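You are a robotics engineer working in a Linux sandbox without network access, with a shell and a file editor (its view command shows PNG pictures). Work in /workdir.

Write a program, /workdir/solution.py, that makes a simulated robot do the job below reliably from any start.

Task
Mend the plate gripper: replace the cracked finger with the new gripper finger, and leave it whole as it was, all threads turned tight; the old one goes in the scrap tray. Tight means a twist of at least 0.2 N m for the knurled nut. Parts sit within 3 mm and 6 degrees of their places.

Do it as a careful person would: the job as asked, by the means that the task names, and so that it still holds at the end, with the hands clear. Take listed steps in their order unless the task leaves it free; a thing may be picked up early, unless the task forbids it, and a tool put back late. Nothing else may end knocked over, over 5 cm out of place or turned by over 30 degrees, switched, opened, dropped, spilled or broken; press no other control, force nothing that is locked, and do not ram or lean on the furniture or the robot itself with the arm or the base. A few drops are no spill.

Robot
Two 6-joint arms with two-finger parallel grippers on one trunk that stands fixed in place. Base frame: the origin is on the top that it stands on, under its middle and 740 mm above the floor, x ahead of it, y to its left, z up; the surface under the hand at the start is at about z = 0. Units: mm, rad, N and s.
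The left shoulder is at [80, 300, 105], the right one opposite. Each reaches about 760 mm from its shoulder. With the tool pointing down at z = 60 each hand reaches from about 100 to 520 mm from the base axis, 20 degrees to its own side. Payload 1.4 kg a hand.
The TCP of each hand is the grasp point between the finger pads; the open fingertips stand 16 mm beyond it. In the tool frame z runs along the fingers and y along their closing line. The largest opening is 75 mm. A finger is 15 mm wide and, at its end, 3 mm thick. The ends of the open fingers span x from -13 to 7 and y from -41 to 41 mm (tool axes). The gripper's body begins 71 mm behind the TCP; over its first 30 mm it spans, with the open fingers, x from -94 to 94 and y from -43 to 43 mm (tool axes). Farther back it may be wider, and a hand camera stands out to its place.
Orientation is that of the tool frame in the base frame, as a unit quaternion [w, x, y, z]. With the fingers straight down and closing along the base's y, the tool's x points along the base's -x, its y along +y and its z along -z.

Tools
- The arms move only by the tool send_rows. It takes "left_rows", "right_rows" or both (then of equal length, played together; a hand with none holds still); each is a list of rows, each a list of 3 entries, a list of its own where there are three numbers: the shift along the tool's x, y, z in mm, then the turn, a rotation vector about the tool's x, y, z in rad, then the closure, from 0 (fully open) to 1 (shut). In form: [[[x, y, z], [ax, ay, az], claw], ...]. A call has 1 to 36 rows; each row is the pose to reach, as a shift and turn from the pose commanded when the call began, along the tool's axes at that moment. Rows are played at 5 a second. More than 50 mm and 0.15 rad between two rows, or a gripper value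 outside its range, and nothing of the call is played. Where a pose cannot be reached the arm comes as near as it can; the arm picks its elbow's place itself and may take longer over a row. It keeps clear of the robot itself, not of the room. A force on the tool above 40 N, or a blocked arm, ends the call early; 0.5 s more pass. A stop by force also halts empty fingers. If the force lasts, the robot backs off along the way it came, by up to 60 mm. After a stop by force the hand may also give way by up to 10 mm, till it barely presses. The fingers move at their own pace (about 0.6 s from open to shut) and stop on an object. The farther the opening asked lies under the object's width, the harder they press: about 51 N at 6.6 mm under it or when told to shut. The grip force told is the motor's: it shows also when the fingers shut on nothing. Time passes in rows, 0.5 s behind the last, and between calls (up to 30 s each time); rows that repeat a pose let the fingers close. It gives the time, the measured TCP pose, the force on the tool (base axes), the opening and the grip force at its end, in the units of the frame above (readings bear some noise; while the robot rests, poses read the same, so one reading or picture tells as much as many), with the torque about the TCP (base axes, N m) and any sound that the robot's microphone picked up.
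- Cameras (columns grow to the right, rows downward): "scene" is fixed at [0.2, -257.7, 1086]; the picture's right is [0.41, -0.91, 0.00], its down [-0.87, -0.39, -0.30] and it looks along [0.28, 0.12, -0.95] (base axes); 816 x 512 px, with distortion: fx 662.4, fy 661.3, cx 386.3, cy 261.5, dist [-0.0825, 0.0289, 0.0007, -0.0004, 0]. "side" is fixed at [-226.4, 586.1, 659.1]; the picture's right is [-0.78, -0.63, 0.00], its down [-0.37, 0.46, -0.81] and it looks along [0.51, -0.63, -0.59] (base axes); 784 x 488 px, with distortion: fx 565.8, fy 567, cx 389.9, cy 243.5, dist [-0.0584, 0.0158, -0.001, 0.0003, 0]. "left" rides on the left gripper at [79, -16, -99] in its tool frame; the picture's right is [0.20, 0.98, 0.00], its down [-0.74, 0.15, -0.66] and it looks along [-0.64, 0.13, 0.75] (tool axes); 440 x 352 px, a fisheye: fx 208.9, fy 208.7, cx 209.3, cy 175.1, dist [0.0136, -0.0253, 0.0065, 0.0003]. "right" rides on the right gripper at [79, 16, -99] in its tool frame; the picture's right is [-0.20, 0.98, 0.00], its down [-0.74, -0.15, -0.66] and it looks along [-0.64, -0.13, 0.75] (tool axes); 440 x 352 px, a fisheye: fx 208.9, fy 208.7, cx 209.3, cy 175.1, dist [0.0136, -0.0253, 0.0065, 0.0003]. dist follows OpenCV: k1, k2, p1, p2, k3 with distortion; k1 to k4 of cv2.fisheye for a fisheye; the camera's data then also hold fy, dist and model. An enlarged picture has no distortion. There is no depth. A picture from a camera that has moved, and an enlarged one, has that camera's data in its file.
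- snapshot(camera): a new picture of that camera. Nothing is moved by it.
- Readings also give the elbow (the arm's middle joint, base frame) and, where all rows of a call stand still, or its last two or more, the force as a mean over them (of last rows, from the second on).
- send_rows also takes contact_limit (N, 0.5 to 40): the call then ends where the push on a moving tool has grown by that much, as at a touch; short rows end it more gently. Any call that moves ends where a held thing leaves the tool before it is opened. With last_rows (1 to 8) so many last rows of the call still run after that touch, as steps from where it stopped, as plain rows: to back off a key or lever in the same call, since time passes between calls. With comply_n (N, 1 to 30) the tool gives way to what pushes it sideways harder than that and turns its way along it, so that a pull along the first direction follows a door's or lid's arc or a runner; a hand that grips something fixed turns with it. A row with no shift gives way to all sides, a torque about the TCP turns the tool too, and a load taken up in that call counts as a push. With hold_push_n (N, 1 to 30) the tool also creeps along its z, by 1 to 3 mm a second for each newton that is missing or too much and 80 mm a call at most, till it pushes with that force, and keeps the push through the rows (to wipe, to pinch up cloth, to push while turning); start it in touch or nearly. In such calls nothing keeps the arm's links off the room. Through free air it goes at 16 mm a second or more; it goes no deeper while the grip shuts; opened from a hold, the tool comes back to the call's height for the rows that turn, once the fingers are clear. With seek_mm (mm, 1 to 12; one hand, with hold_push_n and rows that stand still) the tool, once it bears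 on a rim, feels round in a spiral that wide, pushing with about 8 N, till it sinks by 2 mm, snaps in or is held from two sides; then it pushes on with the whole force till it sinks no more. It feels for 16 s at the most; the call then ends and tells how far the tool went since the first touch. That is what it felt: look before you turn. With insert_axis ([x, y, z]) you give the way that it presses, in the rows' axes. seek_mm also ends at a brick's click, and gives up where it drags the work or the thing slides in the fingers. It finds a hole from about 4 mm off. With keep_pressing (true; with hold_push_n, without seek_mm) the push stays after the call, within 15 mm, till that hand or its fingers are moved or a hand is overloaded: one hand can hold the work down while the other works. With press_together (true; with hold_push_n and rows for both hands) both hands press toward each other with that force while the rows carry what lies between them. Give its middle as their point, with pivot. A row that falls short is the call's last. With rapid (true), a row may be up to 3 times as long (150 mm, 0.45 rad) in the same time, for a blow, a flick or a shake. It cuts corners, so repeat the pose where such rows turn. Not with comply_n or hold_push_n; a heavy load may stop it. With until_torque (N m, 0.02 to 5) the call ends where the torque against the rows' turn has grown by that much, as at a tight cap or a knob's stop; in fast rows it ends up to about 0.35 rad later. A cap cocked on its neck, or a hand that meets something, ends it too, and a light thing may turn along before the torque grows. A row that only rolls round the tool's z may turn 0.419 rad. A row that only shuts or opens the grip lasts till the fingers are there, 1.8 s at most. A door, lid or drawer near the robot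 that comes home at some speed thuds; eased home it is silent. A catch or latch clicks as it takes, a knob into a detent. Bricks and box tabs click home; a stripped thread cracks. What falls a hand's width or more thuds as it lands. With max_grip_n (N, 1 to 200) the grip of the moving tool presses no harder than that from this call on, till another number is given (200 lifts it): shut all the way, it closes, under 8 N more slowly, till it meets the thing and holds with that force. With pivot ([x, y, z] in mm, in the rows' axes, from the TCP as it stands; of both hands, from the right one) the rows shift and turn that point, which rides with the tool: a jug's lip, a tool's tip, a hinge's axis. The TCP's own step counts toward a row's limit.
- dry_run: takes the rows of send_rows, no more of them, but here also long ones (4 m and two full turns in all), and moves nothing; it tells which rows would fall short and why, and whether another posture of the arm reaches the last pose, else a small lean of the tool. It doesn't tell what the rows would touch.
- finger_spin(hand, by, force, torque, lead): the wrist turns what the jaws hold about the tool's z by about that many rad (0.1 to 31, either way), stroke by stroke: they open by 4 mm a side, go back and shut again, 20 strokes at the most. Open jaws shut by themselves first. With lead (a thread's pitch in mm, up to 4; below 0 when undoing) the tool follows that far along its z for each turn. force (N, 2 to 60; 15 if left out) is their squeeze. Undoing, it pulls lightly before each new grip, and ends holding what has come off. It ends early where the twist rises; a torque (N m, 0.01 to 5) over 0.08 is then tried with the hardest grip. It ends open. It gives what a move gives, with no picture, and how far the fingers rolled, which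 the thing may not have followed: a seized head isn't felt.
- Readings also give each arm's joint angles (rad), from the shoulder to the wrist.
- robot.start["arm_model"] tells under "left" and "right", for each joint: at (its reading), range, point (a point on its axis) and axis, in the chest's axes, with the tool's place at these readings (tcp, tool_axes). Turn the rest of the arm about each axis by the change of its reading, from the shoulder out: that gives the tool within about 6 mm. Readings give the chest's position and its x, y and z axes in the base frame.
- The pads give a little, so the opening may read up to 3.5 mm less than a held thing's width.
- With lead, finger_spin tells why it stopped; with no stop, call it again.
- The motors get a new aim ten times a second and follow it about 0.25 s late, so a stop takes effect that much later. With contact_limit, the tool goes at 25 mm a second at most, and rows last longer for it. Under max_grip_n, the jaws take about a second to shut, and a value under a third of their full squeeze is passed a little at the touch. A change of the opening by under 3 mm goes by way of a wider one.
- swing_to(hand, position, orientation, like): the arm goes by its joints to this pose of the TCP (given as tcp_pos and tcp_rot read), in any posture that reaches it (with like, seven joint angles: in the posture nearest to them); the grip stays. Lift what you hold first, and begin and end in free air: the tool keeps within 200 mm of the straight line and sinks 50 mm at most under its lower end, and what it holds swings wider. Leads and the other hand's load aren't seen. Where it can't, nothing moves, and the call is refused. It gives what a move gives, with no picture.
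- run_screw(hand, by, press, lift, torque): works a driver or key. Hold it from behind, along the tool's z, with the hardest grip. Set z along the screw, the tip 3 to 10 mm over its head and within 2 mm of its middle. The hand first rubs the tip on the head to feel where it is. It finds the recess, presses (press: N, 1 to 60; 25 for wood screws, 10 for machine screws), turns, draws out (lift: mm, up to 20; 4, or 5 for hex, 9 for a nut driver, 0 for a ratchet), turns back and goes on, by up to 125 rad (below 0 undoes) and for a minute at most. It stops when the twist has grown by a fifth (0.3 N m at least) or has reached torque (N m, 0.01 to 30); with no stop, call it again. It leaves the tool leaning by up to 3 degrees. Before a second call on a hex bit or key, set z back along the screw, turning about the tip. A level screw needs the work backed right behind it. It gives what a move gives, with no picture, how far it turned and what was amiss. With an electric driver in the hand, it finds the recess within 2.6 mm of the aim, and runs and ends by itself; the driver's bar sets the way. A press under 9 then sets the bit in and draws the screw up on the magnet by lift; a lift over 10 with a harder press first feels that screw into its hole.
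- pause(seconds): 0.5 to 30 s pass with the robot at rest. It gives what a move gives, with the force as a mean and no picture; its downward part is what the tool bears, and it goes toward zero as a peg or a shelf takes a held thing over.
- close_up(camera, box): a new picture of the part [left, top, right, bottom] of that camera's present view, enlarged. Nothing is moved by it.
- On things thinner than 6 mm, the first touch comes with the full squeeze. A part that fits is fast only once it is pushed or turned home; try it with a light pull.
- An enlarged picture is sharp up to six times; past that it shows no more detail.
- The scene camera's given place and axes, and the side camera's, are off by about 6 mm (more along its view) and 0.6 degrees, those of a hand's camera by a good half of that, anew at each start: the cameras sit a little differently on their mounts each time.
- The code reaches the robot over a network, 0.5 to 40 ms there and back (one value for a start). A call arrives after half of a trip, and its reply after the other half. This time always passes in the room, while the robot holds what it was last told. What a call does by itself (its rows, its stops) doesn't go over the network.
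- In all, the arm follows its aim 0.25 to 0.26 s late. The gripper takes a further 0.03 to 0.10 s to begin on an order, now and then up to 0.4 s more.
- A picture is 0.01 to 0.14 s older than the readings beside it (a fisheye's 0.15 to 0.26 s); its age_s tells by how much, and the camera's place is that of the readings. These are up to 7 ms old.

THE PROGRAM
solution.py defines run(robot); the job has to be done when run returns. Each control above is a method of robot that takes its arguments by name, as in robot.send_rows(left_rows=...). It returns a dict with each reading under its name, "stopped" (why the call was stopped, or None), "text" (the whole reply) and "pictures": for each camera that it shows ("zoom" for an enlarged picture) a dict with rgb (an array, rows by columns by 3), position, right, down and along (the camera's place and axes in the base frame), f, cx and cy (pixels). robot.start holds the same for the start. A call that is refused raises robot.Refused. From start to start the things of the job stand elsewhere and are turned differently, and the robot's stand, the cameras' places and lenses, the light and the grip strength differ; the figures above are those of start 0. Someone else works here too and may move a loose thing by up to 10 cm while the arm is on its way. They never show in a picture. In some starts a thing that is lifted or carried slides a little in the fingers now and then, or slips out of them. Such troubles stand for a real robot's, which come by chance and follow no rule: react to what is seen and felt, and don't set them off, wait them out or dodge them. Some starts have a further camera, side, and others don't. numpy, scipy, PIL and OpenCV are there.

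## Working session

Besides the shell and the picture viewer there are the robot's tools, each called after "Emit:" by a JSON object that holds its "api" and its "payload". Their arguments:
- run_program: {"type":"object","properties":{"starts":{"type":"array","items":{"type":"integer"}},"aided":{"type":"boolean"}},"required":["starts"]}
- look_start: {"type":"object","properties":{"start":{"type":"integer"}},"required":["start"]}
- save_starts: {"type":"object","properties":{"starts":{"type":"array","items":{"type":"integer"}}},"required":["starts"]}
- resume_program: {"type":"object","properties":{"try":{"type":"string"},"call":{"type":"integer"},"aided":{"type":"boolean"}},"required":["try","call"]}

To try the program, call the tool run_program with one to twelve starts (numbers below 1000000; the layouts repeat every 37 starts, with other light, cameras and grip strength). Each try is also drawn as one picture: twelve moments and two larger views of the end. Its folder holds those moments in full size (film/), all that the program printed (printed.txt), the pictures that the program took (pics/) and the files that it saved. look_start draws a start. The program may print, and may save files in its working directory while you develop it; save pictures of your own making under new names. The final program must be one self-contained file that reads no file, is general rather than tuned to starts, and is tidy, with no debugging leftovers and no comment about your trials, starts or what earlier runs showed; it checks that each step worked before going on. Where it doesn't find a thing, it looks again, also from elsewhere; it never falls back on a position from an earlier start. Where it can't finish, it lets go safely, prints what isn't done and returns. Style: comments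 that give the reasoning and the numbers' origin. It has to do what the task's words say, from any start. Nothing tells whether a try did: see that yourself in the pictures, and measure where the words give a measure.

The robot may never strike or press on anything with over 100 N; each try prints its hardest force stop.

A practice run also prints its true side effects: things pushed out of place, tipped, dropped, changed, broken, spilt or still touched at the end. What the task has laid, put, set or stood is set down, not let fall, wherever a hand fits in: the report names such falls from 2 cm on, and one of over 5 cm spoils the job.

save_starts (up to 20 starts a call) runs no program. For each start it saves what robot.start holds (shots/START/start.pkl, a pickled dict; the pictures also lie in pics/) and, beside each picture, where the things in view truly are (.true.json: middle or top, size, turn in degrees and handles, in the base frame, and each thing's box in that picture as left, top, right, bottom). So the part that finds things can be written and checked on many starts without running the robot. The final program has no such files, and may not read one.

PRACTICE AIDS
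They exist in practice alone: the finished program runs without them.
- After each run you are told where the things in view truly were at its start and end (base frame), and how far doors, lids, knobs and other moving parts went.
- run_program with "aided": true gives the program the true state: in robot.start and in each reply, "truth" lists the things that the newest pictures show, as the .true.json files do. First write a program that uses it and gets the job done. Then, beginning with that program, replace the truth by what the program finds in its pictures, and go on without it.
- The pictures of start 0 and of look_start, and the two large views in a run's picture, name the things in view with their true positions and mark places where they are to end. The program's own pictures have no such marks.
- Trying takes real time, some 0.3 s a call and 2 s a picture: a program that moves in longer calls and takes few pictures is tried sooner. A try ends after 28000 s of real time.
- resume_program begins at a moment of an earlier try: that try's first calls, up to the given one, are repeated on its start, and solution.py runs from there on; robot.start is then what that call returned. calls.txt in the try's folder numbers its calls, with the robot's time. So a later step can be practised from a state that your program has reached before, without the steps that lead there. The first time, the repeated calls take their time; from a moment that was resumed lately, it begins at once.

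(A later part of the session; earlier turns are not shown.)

```bash
cd /workdir && cat runs/024_start16/printed.txt | cut -c1-220; cat shots/16/pics/000_scene.true.json | head -c 3000
```

```text
   fit001 [6] hunt plate gripper 0.80/408 d [0. 0. 0.] [0. 0. 0.]
   fit002 [8] hunt leaflet 0.99/106 d [0. 0. 0.] [0. 0. 0.]
   fit003 [12] hunt scrap tray 0.67/257 d [0. 0. 0.] [0. 0. 0.]
   fit004 [14] hunt spares rest 0.63/97 d [0. 0. 0.] [0. 0. 0.]
   fit005 [15] hunt new finger 0.89/153 d [0. 0. 0.] [0. 0. 0.]
dumped s0.pkl at call 15 t 26.3
   fit006 [16] calibrate_eye  0.96/136 d [-0.8  0.5  1. ] [0.1 0.1 0. ]
   fit007 [19] locate  0.78/541 d [-8.4  4.3  2.1] [1.7 1.8 0.3]
   fit008 [23] locate  0.70/474 d [0.5 5.6 1.3] [ 0.3 -0.3  0.1]
   fit009 [27] locate  0.81/403 d [ 0.4  0.9 -1.8] [-0.4  0.  -0.2]
   fit010 [30] locate  0.81/438 d [0.1 0.  0.1] [-0.1  0.1 -0. ]
   fit011 [30] measure knurled nut 0.48/48 d [ 0.2 -0.   0.9] [-0.   0.7  0.1]
   fit012 [33] locate  0.75/357 d [-2.5  1.8  0.3] [-0.1  0.   0.4]
    undo 0 rise 2.2 0.13378067118686796 25.7
    undo 1 rise 1.3 0.09154176194794766 25.5
    undo 2 rise 1.2 0.09633671084956294 25.8
    undo 3 rise 1.1 0.11792378524352161 25.2
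   fit013 [55] locate  0.75/401 d [ 0.1 -0.   0.6] [-0.1 -0.1 -0.1]
    undo 4 rise 1.3 0.1164718019119586 25.7
    undo 5 rise 1.3 0.1346964855271409 25.6
    undo 6 rise 1.2 0.08721451022001561 25.3
    undo 7 rise 1.2 0.12850840968877797 25.4
   fit014 [77] locate  0.76/412 d [ 0.   0.1 -0. ] [-0.  -0.   0.1]
    undo 8 rise 1.1 0.11146900075275876 25.3
    undo 9 rise 3.4 0.1005051429554564 25.8
    undo 10 rise 5.1 0.029645477335157964 25.1
   fit015 [95] locate  0.71/510 d [ 2.9 -3.   1.2] [-0.3 -0.2 -0.2]
   fit016 [95] measure knurled nut 0.64/59 d [ 0.9 -1.1  1. ] [-0.  -0.1  0. ]
dumped s1.pkl at call 95 t 230.5
  plan knurled nut right final [ 340. -220.    0.] -165.0 grip [-0.83  1.06 18.93 -1.71 -2.63  0.  ]
   fit017 [98] measure knurled nut 0.46/42 d [-0.5 -0.1 -0.1] [-0.5 -0.  -0. ]
   fit018 [105] locate  0.56/149 d [ 4.2 -2.3 -0.2] [ 2.5 -0.5 -1.8]
   fit019 [105] measure knurled nut 0.50/53 d [ 4.4 -6.7  0.1] [-0.2  0.1  1.5]
dumped s2.pkl at call 105 t 243.8
  plan clamp right final [ 91.   -99.98   0.  ] 0.0 grip [-11.     0.    16.2    0.     3.14   0.  ]
   fit020 [110] locate  0.81/748 d [-4.7  3.1 -0.3] [-0.   0.5  1.1]
   fit021 [110] measure clamp 0.80/93 d [-0.1 -0.   0.9] [ 0.1 -0.3 -0. ]
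   fit022 [120] locate  0.81/646 d [ 0.  -1.2  1.1] [-0.2  0.1  0.2]
   fit023 [120] measure clamp 0.83/99 d [-0.4 -0.1  0.2] [-0.5 -0.3  0.3]
   fit024 [124] locate  0.75/221 d [ 2.3  0.1 -1.5] [ 0.6 -0.4 -0.3]
   fit025 [124] measure clamp 0.72/84 d [ 0.4 -0.2 -0.4] [ 0.1 -0.3 -0.2]
   fit026 [131] locate  0.71/234 d [-0.5 -2.2  0.4] [-0.2 -0.1 -0.7]
   fit027 [131] measure clamp 0.93/122 d [-1.1 -2.2  1.5] [-0.2 -0.1  0.1]
dumped s3.pkl at call 131 t 280.6
  plan cracked finger left final [324.25 191.58   4.  ] 1.0 grip [-57.5   -2.     8.4    0.     3.14   0.  ]
   fit028 [133] calibrate_eye  0.99/145 d [-2.8  1.2  4.2] [-0.3 -0.1  0.1]
   fit029 [136] locate  0.74/687 d [ -6.8 -14.7   4.4] [-2.3 -1.3 -0.8]
   fit030 [141] locate  0.74/870 d [-1.8 -4.6  0.4] [-0.8 -0.3 -0.2]
   fit031 [141] measure cracked finger 0.79/140 d [ 0.  -0.1  0.7] [-1.  -0.6 -0.2]
   fit032 [152] locate  0.78/962 d [1.  1.1 2. ] [-0.1 -0.3 -0. ]
   fit033 [152] measure cracked finger 0.78/133 d [0.5 0.5 0.8] [ 0.4 -0.1  0.1]
   fit034 [156] locate  0.75/600 d [-12.1   2.3  -0.9] [-0.3  0.2  0.3]
   fit035 [156] measure scrap tray 0.52/184 d [-1.   0.9 -1. ] [ 0.4 -0.8 -0.2]
   fit036 [160] locate  0.74/354 d [-1.8 -1.4  0.7] [-0.5 -0.2 -0.1]
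   fit037 [160] measure cracked finger 0.66/131 d [ 2.1  0.3 -0.7] [-0.4  0.   0.7]
   fit038 [167] locate  0.79/467 d [-1.  -0.1  0.9] [-0.2  0.  -0.2]
   fit039 [167] measure cracked finger 0.64/174 d [-0.1  2.   2.5] [ 0.5 -1.   0.5]
dumped s4.pkl at call 167 t 334.3
  plan new finger right final [270.5 -60.8  36.6] 0.0 grip [-57.5   -2.     8.4    0.     3.14   0.  ]
   fit040 [173] locate  0.76/780 d [-0.9  0.  -0.8] [-0.  -0.1  0.5]
   fit041 [173] measure new finger 0.54/129 d [ 0.8 -0.4  1. ] [-0.3 -0.8  0.3]
   fit042 [180] locate  0.70/664 d [-0.5 -0.9  0.5] [-0.1  0.1  0.1]
   fit043 [180] measure new finger 0.59/83 d [ 0.4 -0.5 -0.5] [ 1.1 -0.1 -0.7]
   fit044 [184] locate  0.84/946 d [-1.3  1.6 -0.1] [0.1 0.2 0. ]
   fit045 [184] measure new finger 0.77/92 d [-0.7 -0.   0.5] [-0.9  0.3  0.1]
    hover [-0.5  -0.94 46.81] [-0.99  0.48 -0.07] [([260.0, 194.0, 10.0], -89.0, 0)]
   fit046 [188] locate  0.84/949 d [1.2 0.6 0.5] [ 0.3 -0.1 -0. ]
   fit047 [188] measure new finger 0.75/89 d [-0.   0.1  0. ] [0.2 0.1 0.1]
    hover [-0.55 -0.84 37.7 ] [-0.37  0.28  0.03] [([260.0, 194.0, 10.0], -89.0, 0)]
   fit048 [193] locate  0.82/909 d [ 0.2 -0.7 -0.7] [-0.  0. -0.]
   fit049 [193] measure new finger 0.75/92 d [ 0.1 -0.   0.2] [ 0.2 -0.3 -0. ]
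    lower 26.4 0 [ 0.37  0.32 26.18] [-0.05 -0.24 -0.03] [([260.0, 194.0, 10.0], -89.0, 0)]
   fit050 [197] locate  0.83/780 d [-0.4 -0.  -0.4] [0.2 0.  0.1]
   fit051 [197] measure new finger 0.79/53 d [0.3 0.1 1.9] [-0.1 -1.8  0.2]
    lower -5 0 [0.17 0.04 1.46] [-0.39 -1.43  0.21] [([260.0, 194.0, 10.0], -89.0, 0)]
   fit052 [203] locate  0.78/1010 d [-0.3 -0.4  1.1] [-0.1  0.   0.1]
   fit053 [203] measure new finger 0.80/103 d [ 0.1  0.2 -0.2] [-0.1 -0.7  0.2]
  seated True [ 0.14  0.23 -0.17 -0.   -0.01  0.  ]
dumped s5.pkl at call 203 t 380.4
  plan clamp right final [270.5 -60.8  47.3] 0.0 grip [-11.     0.    16.2    0.     3.14   0.  ]
   fit054 [208] locate  0.73/266 d [ 0.3 -0.6  1.2] [-0.2 -0.5 -0.3]
   fit055 [208] measure clamp 0.92/122 d [-0.5  1.4  0.4] [ 0.   0.2 -0.3]
   fit056 [218] locate  0.70/230 d [ 1.1 -0.3 -2.1] [1.  0.4 0.2]
   fit057 [218] measure clamp 0.88/104 d [ 0.1 -0.1 -0.4] [ 0.3 -0.1  0. ]
   fit058 [222] locate  0.84/690 d [ 0.2  1.2 -1. ] [-0.6  0.1  0.3]
   fit059 [222] measure clamp 0.87/103 d [-0.1  0.1  0.2] [ 0. -0.  0.]
    hover [-0.01 -0.64 38.  ] [ 0.32 -0.42 -0.77] [([257.0, -59.0, 90.0], -91.0, 0)]
   fit060 [226] locate  0.82/651 d [-1.   0.6  0. ] [-0.2  0.3  0.1]
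   fit061 [226] measure clamp 0.89/101 d [ 0.1 -0.  -0.1] [0.2 0.  0. ]
    hover [ 1.57  0.71 30.1 ] [ 0.76 -0.59 -0.4 ] [([258.0, -57.0, 82.0], -91.0, 0)]
   fit062 [231] locate  0.83/636 d [-0.3  0.2  0. ] [0.  0.1 0.1]
   fit063 [231] measure clamp 0.81/90 d [-0.   0.  -0.1] [0.  0.1 0.1]
    lower 15.700000000000003 0 [ 0.63  0.36 16.86] [ 0.26 -0.2  -0.1 ] [([258.0, -57.0, 69.0], -90.0, 0)]
   fit064 [235] locate  0.77/581 d [ 0.5 -0.4  0. ] [-0.  -0.2 -0. ]
   fit065 [235] measure clamp 0.81/81 d [-0.5  0.1  0.6] [ 0.   0.4 -0.1]
    lower -5 0 [-0.41  0.09  0.83] [ 0.32  0.04 -0.21] [([257.0, -58.0, 52.0], -90.0, 0)]
   fit066 [241] locate  0.77/747 d [ 0.6 -1.9  1.1] [-0.2  0.1 -0.5]
   fit067 [241] measure clamp 0.78/89 d [-0.1  0.1  0.8] [-0.  -0.3 -0.4]
  seated True [-0.08  0.11  0.81 -0.   -0.   -0.01]
dumped s6.pkl at call 241 t 424.0
  plan knurled nut right final [270.5 -60.8  57. ] 0.0 grip [ 0.    0.   18.5  -2.22  2.22  0.  ]
   fit068 [245] measure knurled nut 0.62/62 d [ 0.6 -1.9  0.2] [-0.1 -0.4 -0.6]
   fit069 [254] measure knurled nut 0.52/49 d [-0.4  0.8  0.5] [-0.   0.4  0. ]
   fit070 [259] locate  0.76/620 d [ 1.4  1.3 -1.2] [ 0.5 -0.4  0.3]
   fit071 [259] measure knurled nut 0.52/42 d [0.1 0.2 0. ] [ 0.6 -0.1 -0. ]
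    hover [-0.8  -0.85 27.93] [ 0.41  0.19 -0.68] [([268.0, -58.0, 92.0], -24.0, 0)]
   fit072 [263] locate  0.73/601 d [-0.3 -0.2 -0.6] [ 0.4 -0.2 -0. ]
   fit073 [263] measure knurled nut 0.52/41 d [ 0.  -0.1  0. ] [-0.1 -0.1 -0. ]
    hover [ 0.06  0.25 18.27] [-0.29  0.2  -0.24] [([268.0, -57.0, 82.0], -23.0, 1)]
   fit074 [268] locate  0.74/620 d [-0.2  0.5  0.2] [ 0.5 -0.1 -0.1]
   fit075 [268] measure knurled nut 0.51/40 d [-0.  -0.1 -0. ] [-0.1 -0.   0.1]
    lower 6.0 0 [-0.16 -0.6   7.47] [-0.45  0.06  0.13] [([268.0, -58.0, 71.0], -23.0, 0)]
dumped s7.pkl at call 268 t 462.2
   fit076 [273] locate  0.63/402 d [0.4 1.6 0.5] [-0.1 -0.  -0.4]
    do up 0 None z 5.9 M -0.08 25.7 0.02691134271707818 [([268.0, -58.0, 71.0], 117.0, 0)]
    do up 1 None z 0.9 M -0.10 25.4 0.02726803630461405 [([268.0, -58.0, 70.0], -107.0, 0)]
    do up 2 None z 2.3 M -0.15 25.6 0.023617572248087804 [([268.0, -58.0, 70.0], 32.0, 0)]
    do up 3 None z 0.6 M -0.11 25.6 0.02202667138324199 [([268.0, -58.0, 69.0], 169.0, 0)]
   fit077 [300] locate  0.65/403 d [-0.1 -0.3  0.4] [-0.4 -0.1 -0.1]
    do up 4 None z 1.4 M -0.09 25.2 0.03198551552090634 [([268.0, -58.0, 68.0], -50.0, 0)]
    do up 5 None z 0.4 M -0.09 25.6 0.03169002534760512 [([268.0, -58.0, 68.0], 90.0, 0)]
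    do up 6 None z 0.0 M -0.13 25.5 0.022107477182009116 [([268.0, -58.0, 67.0], -132.0, 0)]
    do up 7 None z -1.8 M -0.11 25.5 0.024532790169728314 [([268.0, -58.0, 67.0], 9.0, 0)]
   fit078 [327] locate  0.62/377 d [ 0.3 -0.1 -0.1] [-0.1  0.  -0.1]
    do up 8 None z -2.0 M -0.11 25.8 0.023782579416069094 [([268.0, -58.0, 66.0], 148.0, 0)]
   [336 send_rows t=643.1] stopped in row 32 (right hand): the torque grew by the amount asked; the commanded pose is now the measured one ['stopped in row 32 (right hand): the torque grew by the amount asked; the comman
    do up 9 stopped in row 32 (right hand): the torque grew by the amount asked; the commanded pose is now the measured one z -2.7 M 0.04 25.4 0.0003022662251583874 [([268.0, -58.0, 65.0], -54.0, 0)]
dumped s8.pkl at call 338 t 643.9
calls 338 cpu 63
{"time_s": 0.0, "things": [{"name": "gripper finger", "centre": [207.0, 58.0, 42.0], "size": [24.0, 147.0, 11.0], "yaw": 90.0, "tilt": 180, "foot_top_z": [36.0, 47.0], "box": [276, 241, 329, 318]}, {"name": "finger clamp", "centre": [257.0, 58.0, 52.0], "size": [26.0, 44.0, 10.0], "yaw": -90.0, "tilt": 0, "foot_top_z": [47.0, 57.0], "box": [301, 238, 329, 263]}, {"name": "gripper finger", "centre": [270.0, -160.0, 23.0], "size": [24.0, 147.0, 11.0], "yaw": -65.0, "tilt": 0, "foot_top_z": [17.0, 28.0], "box": [429, 262, 446, 351]}, {"name": "finger clamp", "centre": [257.0, -58.0, 52.0], "size": [26.0, 44.0, 10.0], "yaw": -90.0, "tilt": 0, "foot_top_z": [47.0, 57.0], "box": [364, 270, 392, 296]}, {"name": "knurled nut", "centre": [268.0, 58.0, 65.0], "size": [27.0, 27.0, 17.0], "yaw": -90.0, "tilt": 0, "foot_top_z": [57.0, 74.0], "box": [309, 231, 326, 248]}, {"name": "knurled nut", "centre": [268.0, -58.0, 65.0], "size": [27.0, 27.0, 17.0], "yaw": -90.0, "tilt": 0, "foot_top_z":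 [57.0, 74.0], "box": [373, 262, 390, 280]}, {"name": "cracked finger", "centre": [207.0, -58.0, 42.0], "size": [24.0, 147.0, 11.0], "yaw": -90.0, "tilt": 0, "foot_top_z": [36.0, 47.0], "box": [336, 275, 391, 350]}, {"name": "scrap", "top": [260.0, 194.0, 4.0], "size": [104.0, 184.0], "yaw": -89.0}, {"name": "leaflet", "centre": [515.0, -337.0, 133.0], "size": [420.0, 193.0, 265.0], "yaw": -98.0, "tilt": 0, "foot_top_z": [0.0, 265.0], "box": [459, 59, 800, 348]}, {"name": "scrap tray", "centre": [260.0, 194.0, 15.0], "size": [110.0, 190.0, 30.0], "yaw": -89.0, "tilt": 0, "foot_top_z": [0.0, 30.0], "box": [193, 159, 303, 280]}, {"name": "spares rest", "centre": [271.0, -160.0, 9.0], "size": [60.0, 150.0, 17.0], "yaw": -65.0, "tilt": 0, "foot_top_z": [0.0, 17.0], "box": [417, 263, 456, 354]}]}
```

View /workdir/runs/024_start16/film.png

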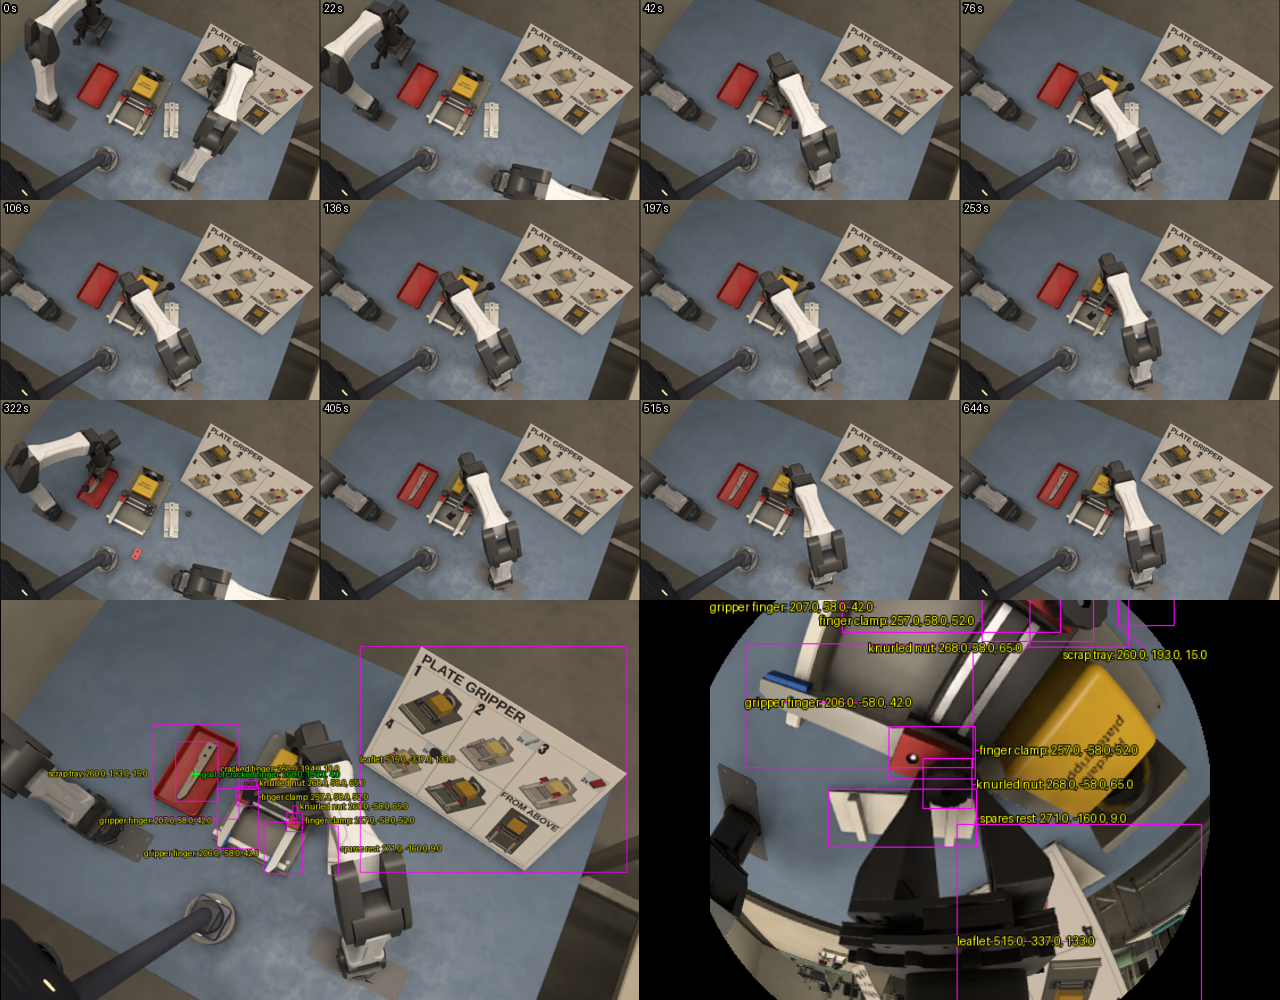

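```bash
cd /workdir && sed -n 30,62p runs/024_start16/calls.txt | cut -c1-150; sed -n 272,290p runs/024_start16/calls.txt | cut -c1-150; cat runs/026_start16/printed.txt | cut -c1-200 | tail -40; ls w
```

```text
30 64.0 s snapshot
31 65.9 s send_rows
32 67.0 s pause
33 67.0 s snapshot
34 68.6 s send_rows
35 76.1 s send_rows
36 76.9 s send_rows
37 78.2 s send_rows
38 82.0 s send_rows
39 83.4 s send_rows
40 90.9 s send_rows
41 91.6 s send_rows
42 93.0 s send_rows
43 96.8 s send_rows
44 98.1 s send_rows
45 105.6 s send_rows
46 106.4 s send_rows
47 107.7 s send_rows
48 111.5 s send_rows
49 112.9 s send_rows
50 120.4 s send_rows
51 121.1 s send_rows
52 122.5 s send_rows
53 126.3 s send_rows
54 127.3 s pause
55 127.4 s snapshot
56 128.8 s send_rows
57 136.3 s send_rows
58 137.0 s send_rows
59 138.3 s send_rows
60 142.2 s send_rows
61 143.5 s send_rows
62 150.9 s send_rows
272 468.3 s pause
273 468.4 s snapshot
274 469.8 s send_rows
275 471.1 s send_rows
276 479.0 s send_rows
277 479.0 s snapshot
278 479.8 s send_rows
279 481.1 s send_rows
280 484.7 s send_rows
281 486.0 s send_rows
282 496.7 s send_rows
283 496.7 s snapshot
284 497.4 s send_rows
285 498.8 s send_rows
286 502.4 s send_rows
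287 503.7 s send_rows
288 515.2 s send_rows
289 515.2 s snapshot
290 515.9 s send_rows
   fit004 [14] hunt spares rest 0.63/97 d [0. 0. 0.] [0. 0. 0.]
   fit005 [15] hunt new finger 0.89/153 d [0. 0. 0.] [0. 0. 0.]
   fit006 [16] calibrate_eye  0.94/133 d [-0.8  0.5  1. ] [0.1 0.1 0. ]
   fit007 [19] locate  0.79/543 d [-7.9  4.   2.1] [1.6 1.7 0.3]
   fit008 [23] locate  0.84/576 d [ 0.2  2.  -0.1] [ 0.3  0.1 -0.1]
   fit009 [26] locate  0.88/530 d [-0.7 -0.3 -0.2] [-0.2  0.3  0.1]
d 0.03 turned 0.012 M 0.17 lag -0.032 25.2 [('amp', -90.0), ('nut', -90.0), ('ger', -90.0)]
d 0.06 turned 0.042 M 0.18 lag -0.032 25.2 [('amp', -90.0), ('nut', -88.0), ('ger', -90.0)]
d 0.09 turned 0.070 M 0.17 lag -0.032 25.2 [('amp', -90.0), ('nut', -86.0), ('ger', -90.0)]
d 0.12 turned 0.104 M 0.18 lag -0.029 25.2 [('amp', -90.0), ('nut', -84.0), ('ger', -90.0)]
d 0.15 turned 0.136 M 0.15 lag -0.028 25.2 [('amp', -90.0), ('nut', -83.0), ('ger', -90.0)]
d 0.2 turned 0.183 M 0.16 lag -0.031 25.2 [('amp', -90.0), ('nut', -80.0), ('ger', -90.0)]
d 0.3 turned 0.284 M 0.11 lag -0.029 25.2 [('amp', -90.0), ('nut', -74.0), ('ger', -90.0)]
d 0.5 turned 0.486 M 0.09 lag -0.028 25.2 [('amp', -90.0), ('nut', -63.0), ('ger', -90.0)]
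d 0.8 turned 0.789 M 0.12 lag -0.024 25.2 [('amp', -90.0), ('nut', -45.0), ('ger', -90.0)]
d 0.6 turned 0.608 M -0.14 lag 0.022 25.2 [('amp', -90.0), ('nut', -55.0), ('ger', -90.0)]
d 0.4 turned 0.408 M -0.09 lag 0.021 25.2 [('amp', -90.0), ('nut', -66.0), ('ger', -90.0)]
d 0.3 turned 0.312 M -0.11 lag 0.024 25.2 [('amp', -90.0), ('nut', -72.0), ('ger', -90.0)]
d 0.2 turned 0.211 M -0.18 lag 0.023 25.2 [('amp', -90.0), ('nut', -78.0), ('ger', -90.0)]
d 0.15 turned 0.162 M -0.15 lag 0.024 25.2 [('amp', -90.0), ('nut', -81.0), ('ger', -90.0)]
d 0.1 turned 0.115 M -0.19 lag 0.026 25.2 [('amp', -90.0), ('nut', -83.0), ('ger', -90.0)]
d 0.05 turned 0.064 M -0.19 lag 0.026 25.2 [('amp', -90.0), ('nut', -86.0), ('ger', -90.0)]
d 0 turned 0.019 M -0.20 lag 0.029 25.2 [('amp', -90.0), ('nut', -89.0), ('ger', -90.0)]
d -0.03 turned -0.008 M -0.17 lag 0.032 25.2 [('amp', -90.0), ('nut', -90.0), ('ger', -90.0)]
d -0.06 turned -0.045 M -0.22 lag 0.026 25.2 [('amp', -90.0), ('nut', -92.0), ('ger', -90.0)]
d -0.09 turned -0.070 M -0.23 lag 0.030 25.2 [('amp', -90.0), ('nut', -93.0), ('ger', -90.0)]
d -0.12 turned -0.101 M -0.24 lag 0.029 25.2 [('amp', -90.0), ('nut', -95.0), ('ger', -90.0)]
d -0.15 turned -0.130 M -0.26 lag 0.030 25.2 [('amp', -90.0), ('nut', -97.0), ('ger', -90.0)]
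d -0.2 turned -0.175 M -0.26 lag 0.035 25.2 [('amp', -90.0), ('nut', -99.0), ('ger', -90.0)]
d -0.25 turned -0.223 M -0.31 lag 0.037 25.2 [('amp', -90.0), ('nut', -102.0), ('ger', -90.0)]
d -0.3 turned -0.271 M -0.34 lag 0.039 25.2 [('amp', -90.0), ('nut', -105.0), ('ger', -90.0)]
d -0.35 turned -0.316 M -0.37 lag 0.043 25.2 [('amp', -90.0), ('nut', -107.0), ('ger', -90.0)]
d -0.4 turned -0.365 M -0.36 lag 0.043 25.2 [('amp', -90.0), ('nut', -110.0), ('ger', -90.0)]
d -0.5 turned -0.455 M -0.45 lag 0.052 25.2 [('amp', -90.0), ('nut', -115.0), ('ger', -90.0)]
d -0.6 turned -0.550 M -0.49 lag 0.057 25.2 [('amp', -90.0), ('nut', -120.0), ('ger', -90.0)]
d -0.8 turned -0.732 M -0.72 lag 0.072 25.2 [('amp', -90.0), ('nut', -130.0), ('ger', -90.0)]
   fit010 [97] locate  0.78/670 d [-0.9 -1.1  1.3] [-0.6 -0.1  0.1]
   fit011 [97] measure knurled nut 0.55/51 d [-0.1  0.1  0.3] [-0.4 -0.1 -0.2]
57.33449746227947
calls 97 cpu 25
Ta.npy
Ts.npy
ba.pkl
ba.py
build.sh
cam.py
devbase.py
devhook.py
kin.py
m.png
m0.png
m1.png
m2.png
model.py
mont.py
o.png
o1.txt
o2.txt
off.py
plot.py
sum.py
t1.py
t10.py
t11.py
t12.py
t13.py
t14.py
t15.py
t16.py
t2.py
t3.py
t4.py
t5.py
t6.py
t7.py
t8.py
t9.py
trk.py
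views.pkl
x1.py
x2.py
x3.py
x4.py
x5.py
x6.py
x7.py
x8.py
x9.py
xlib.py
y1.py
y2.py
y3.py
```

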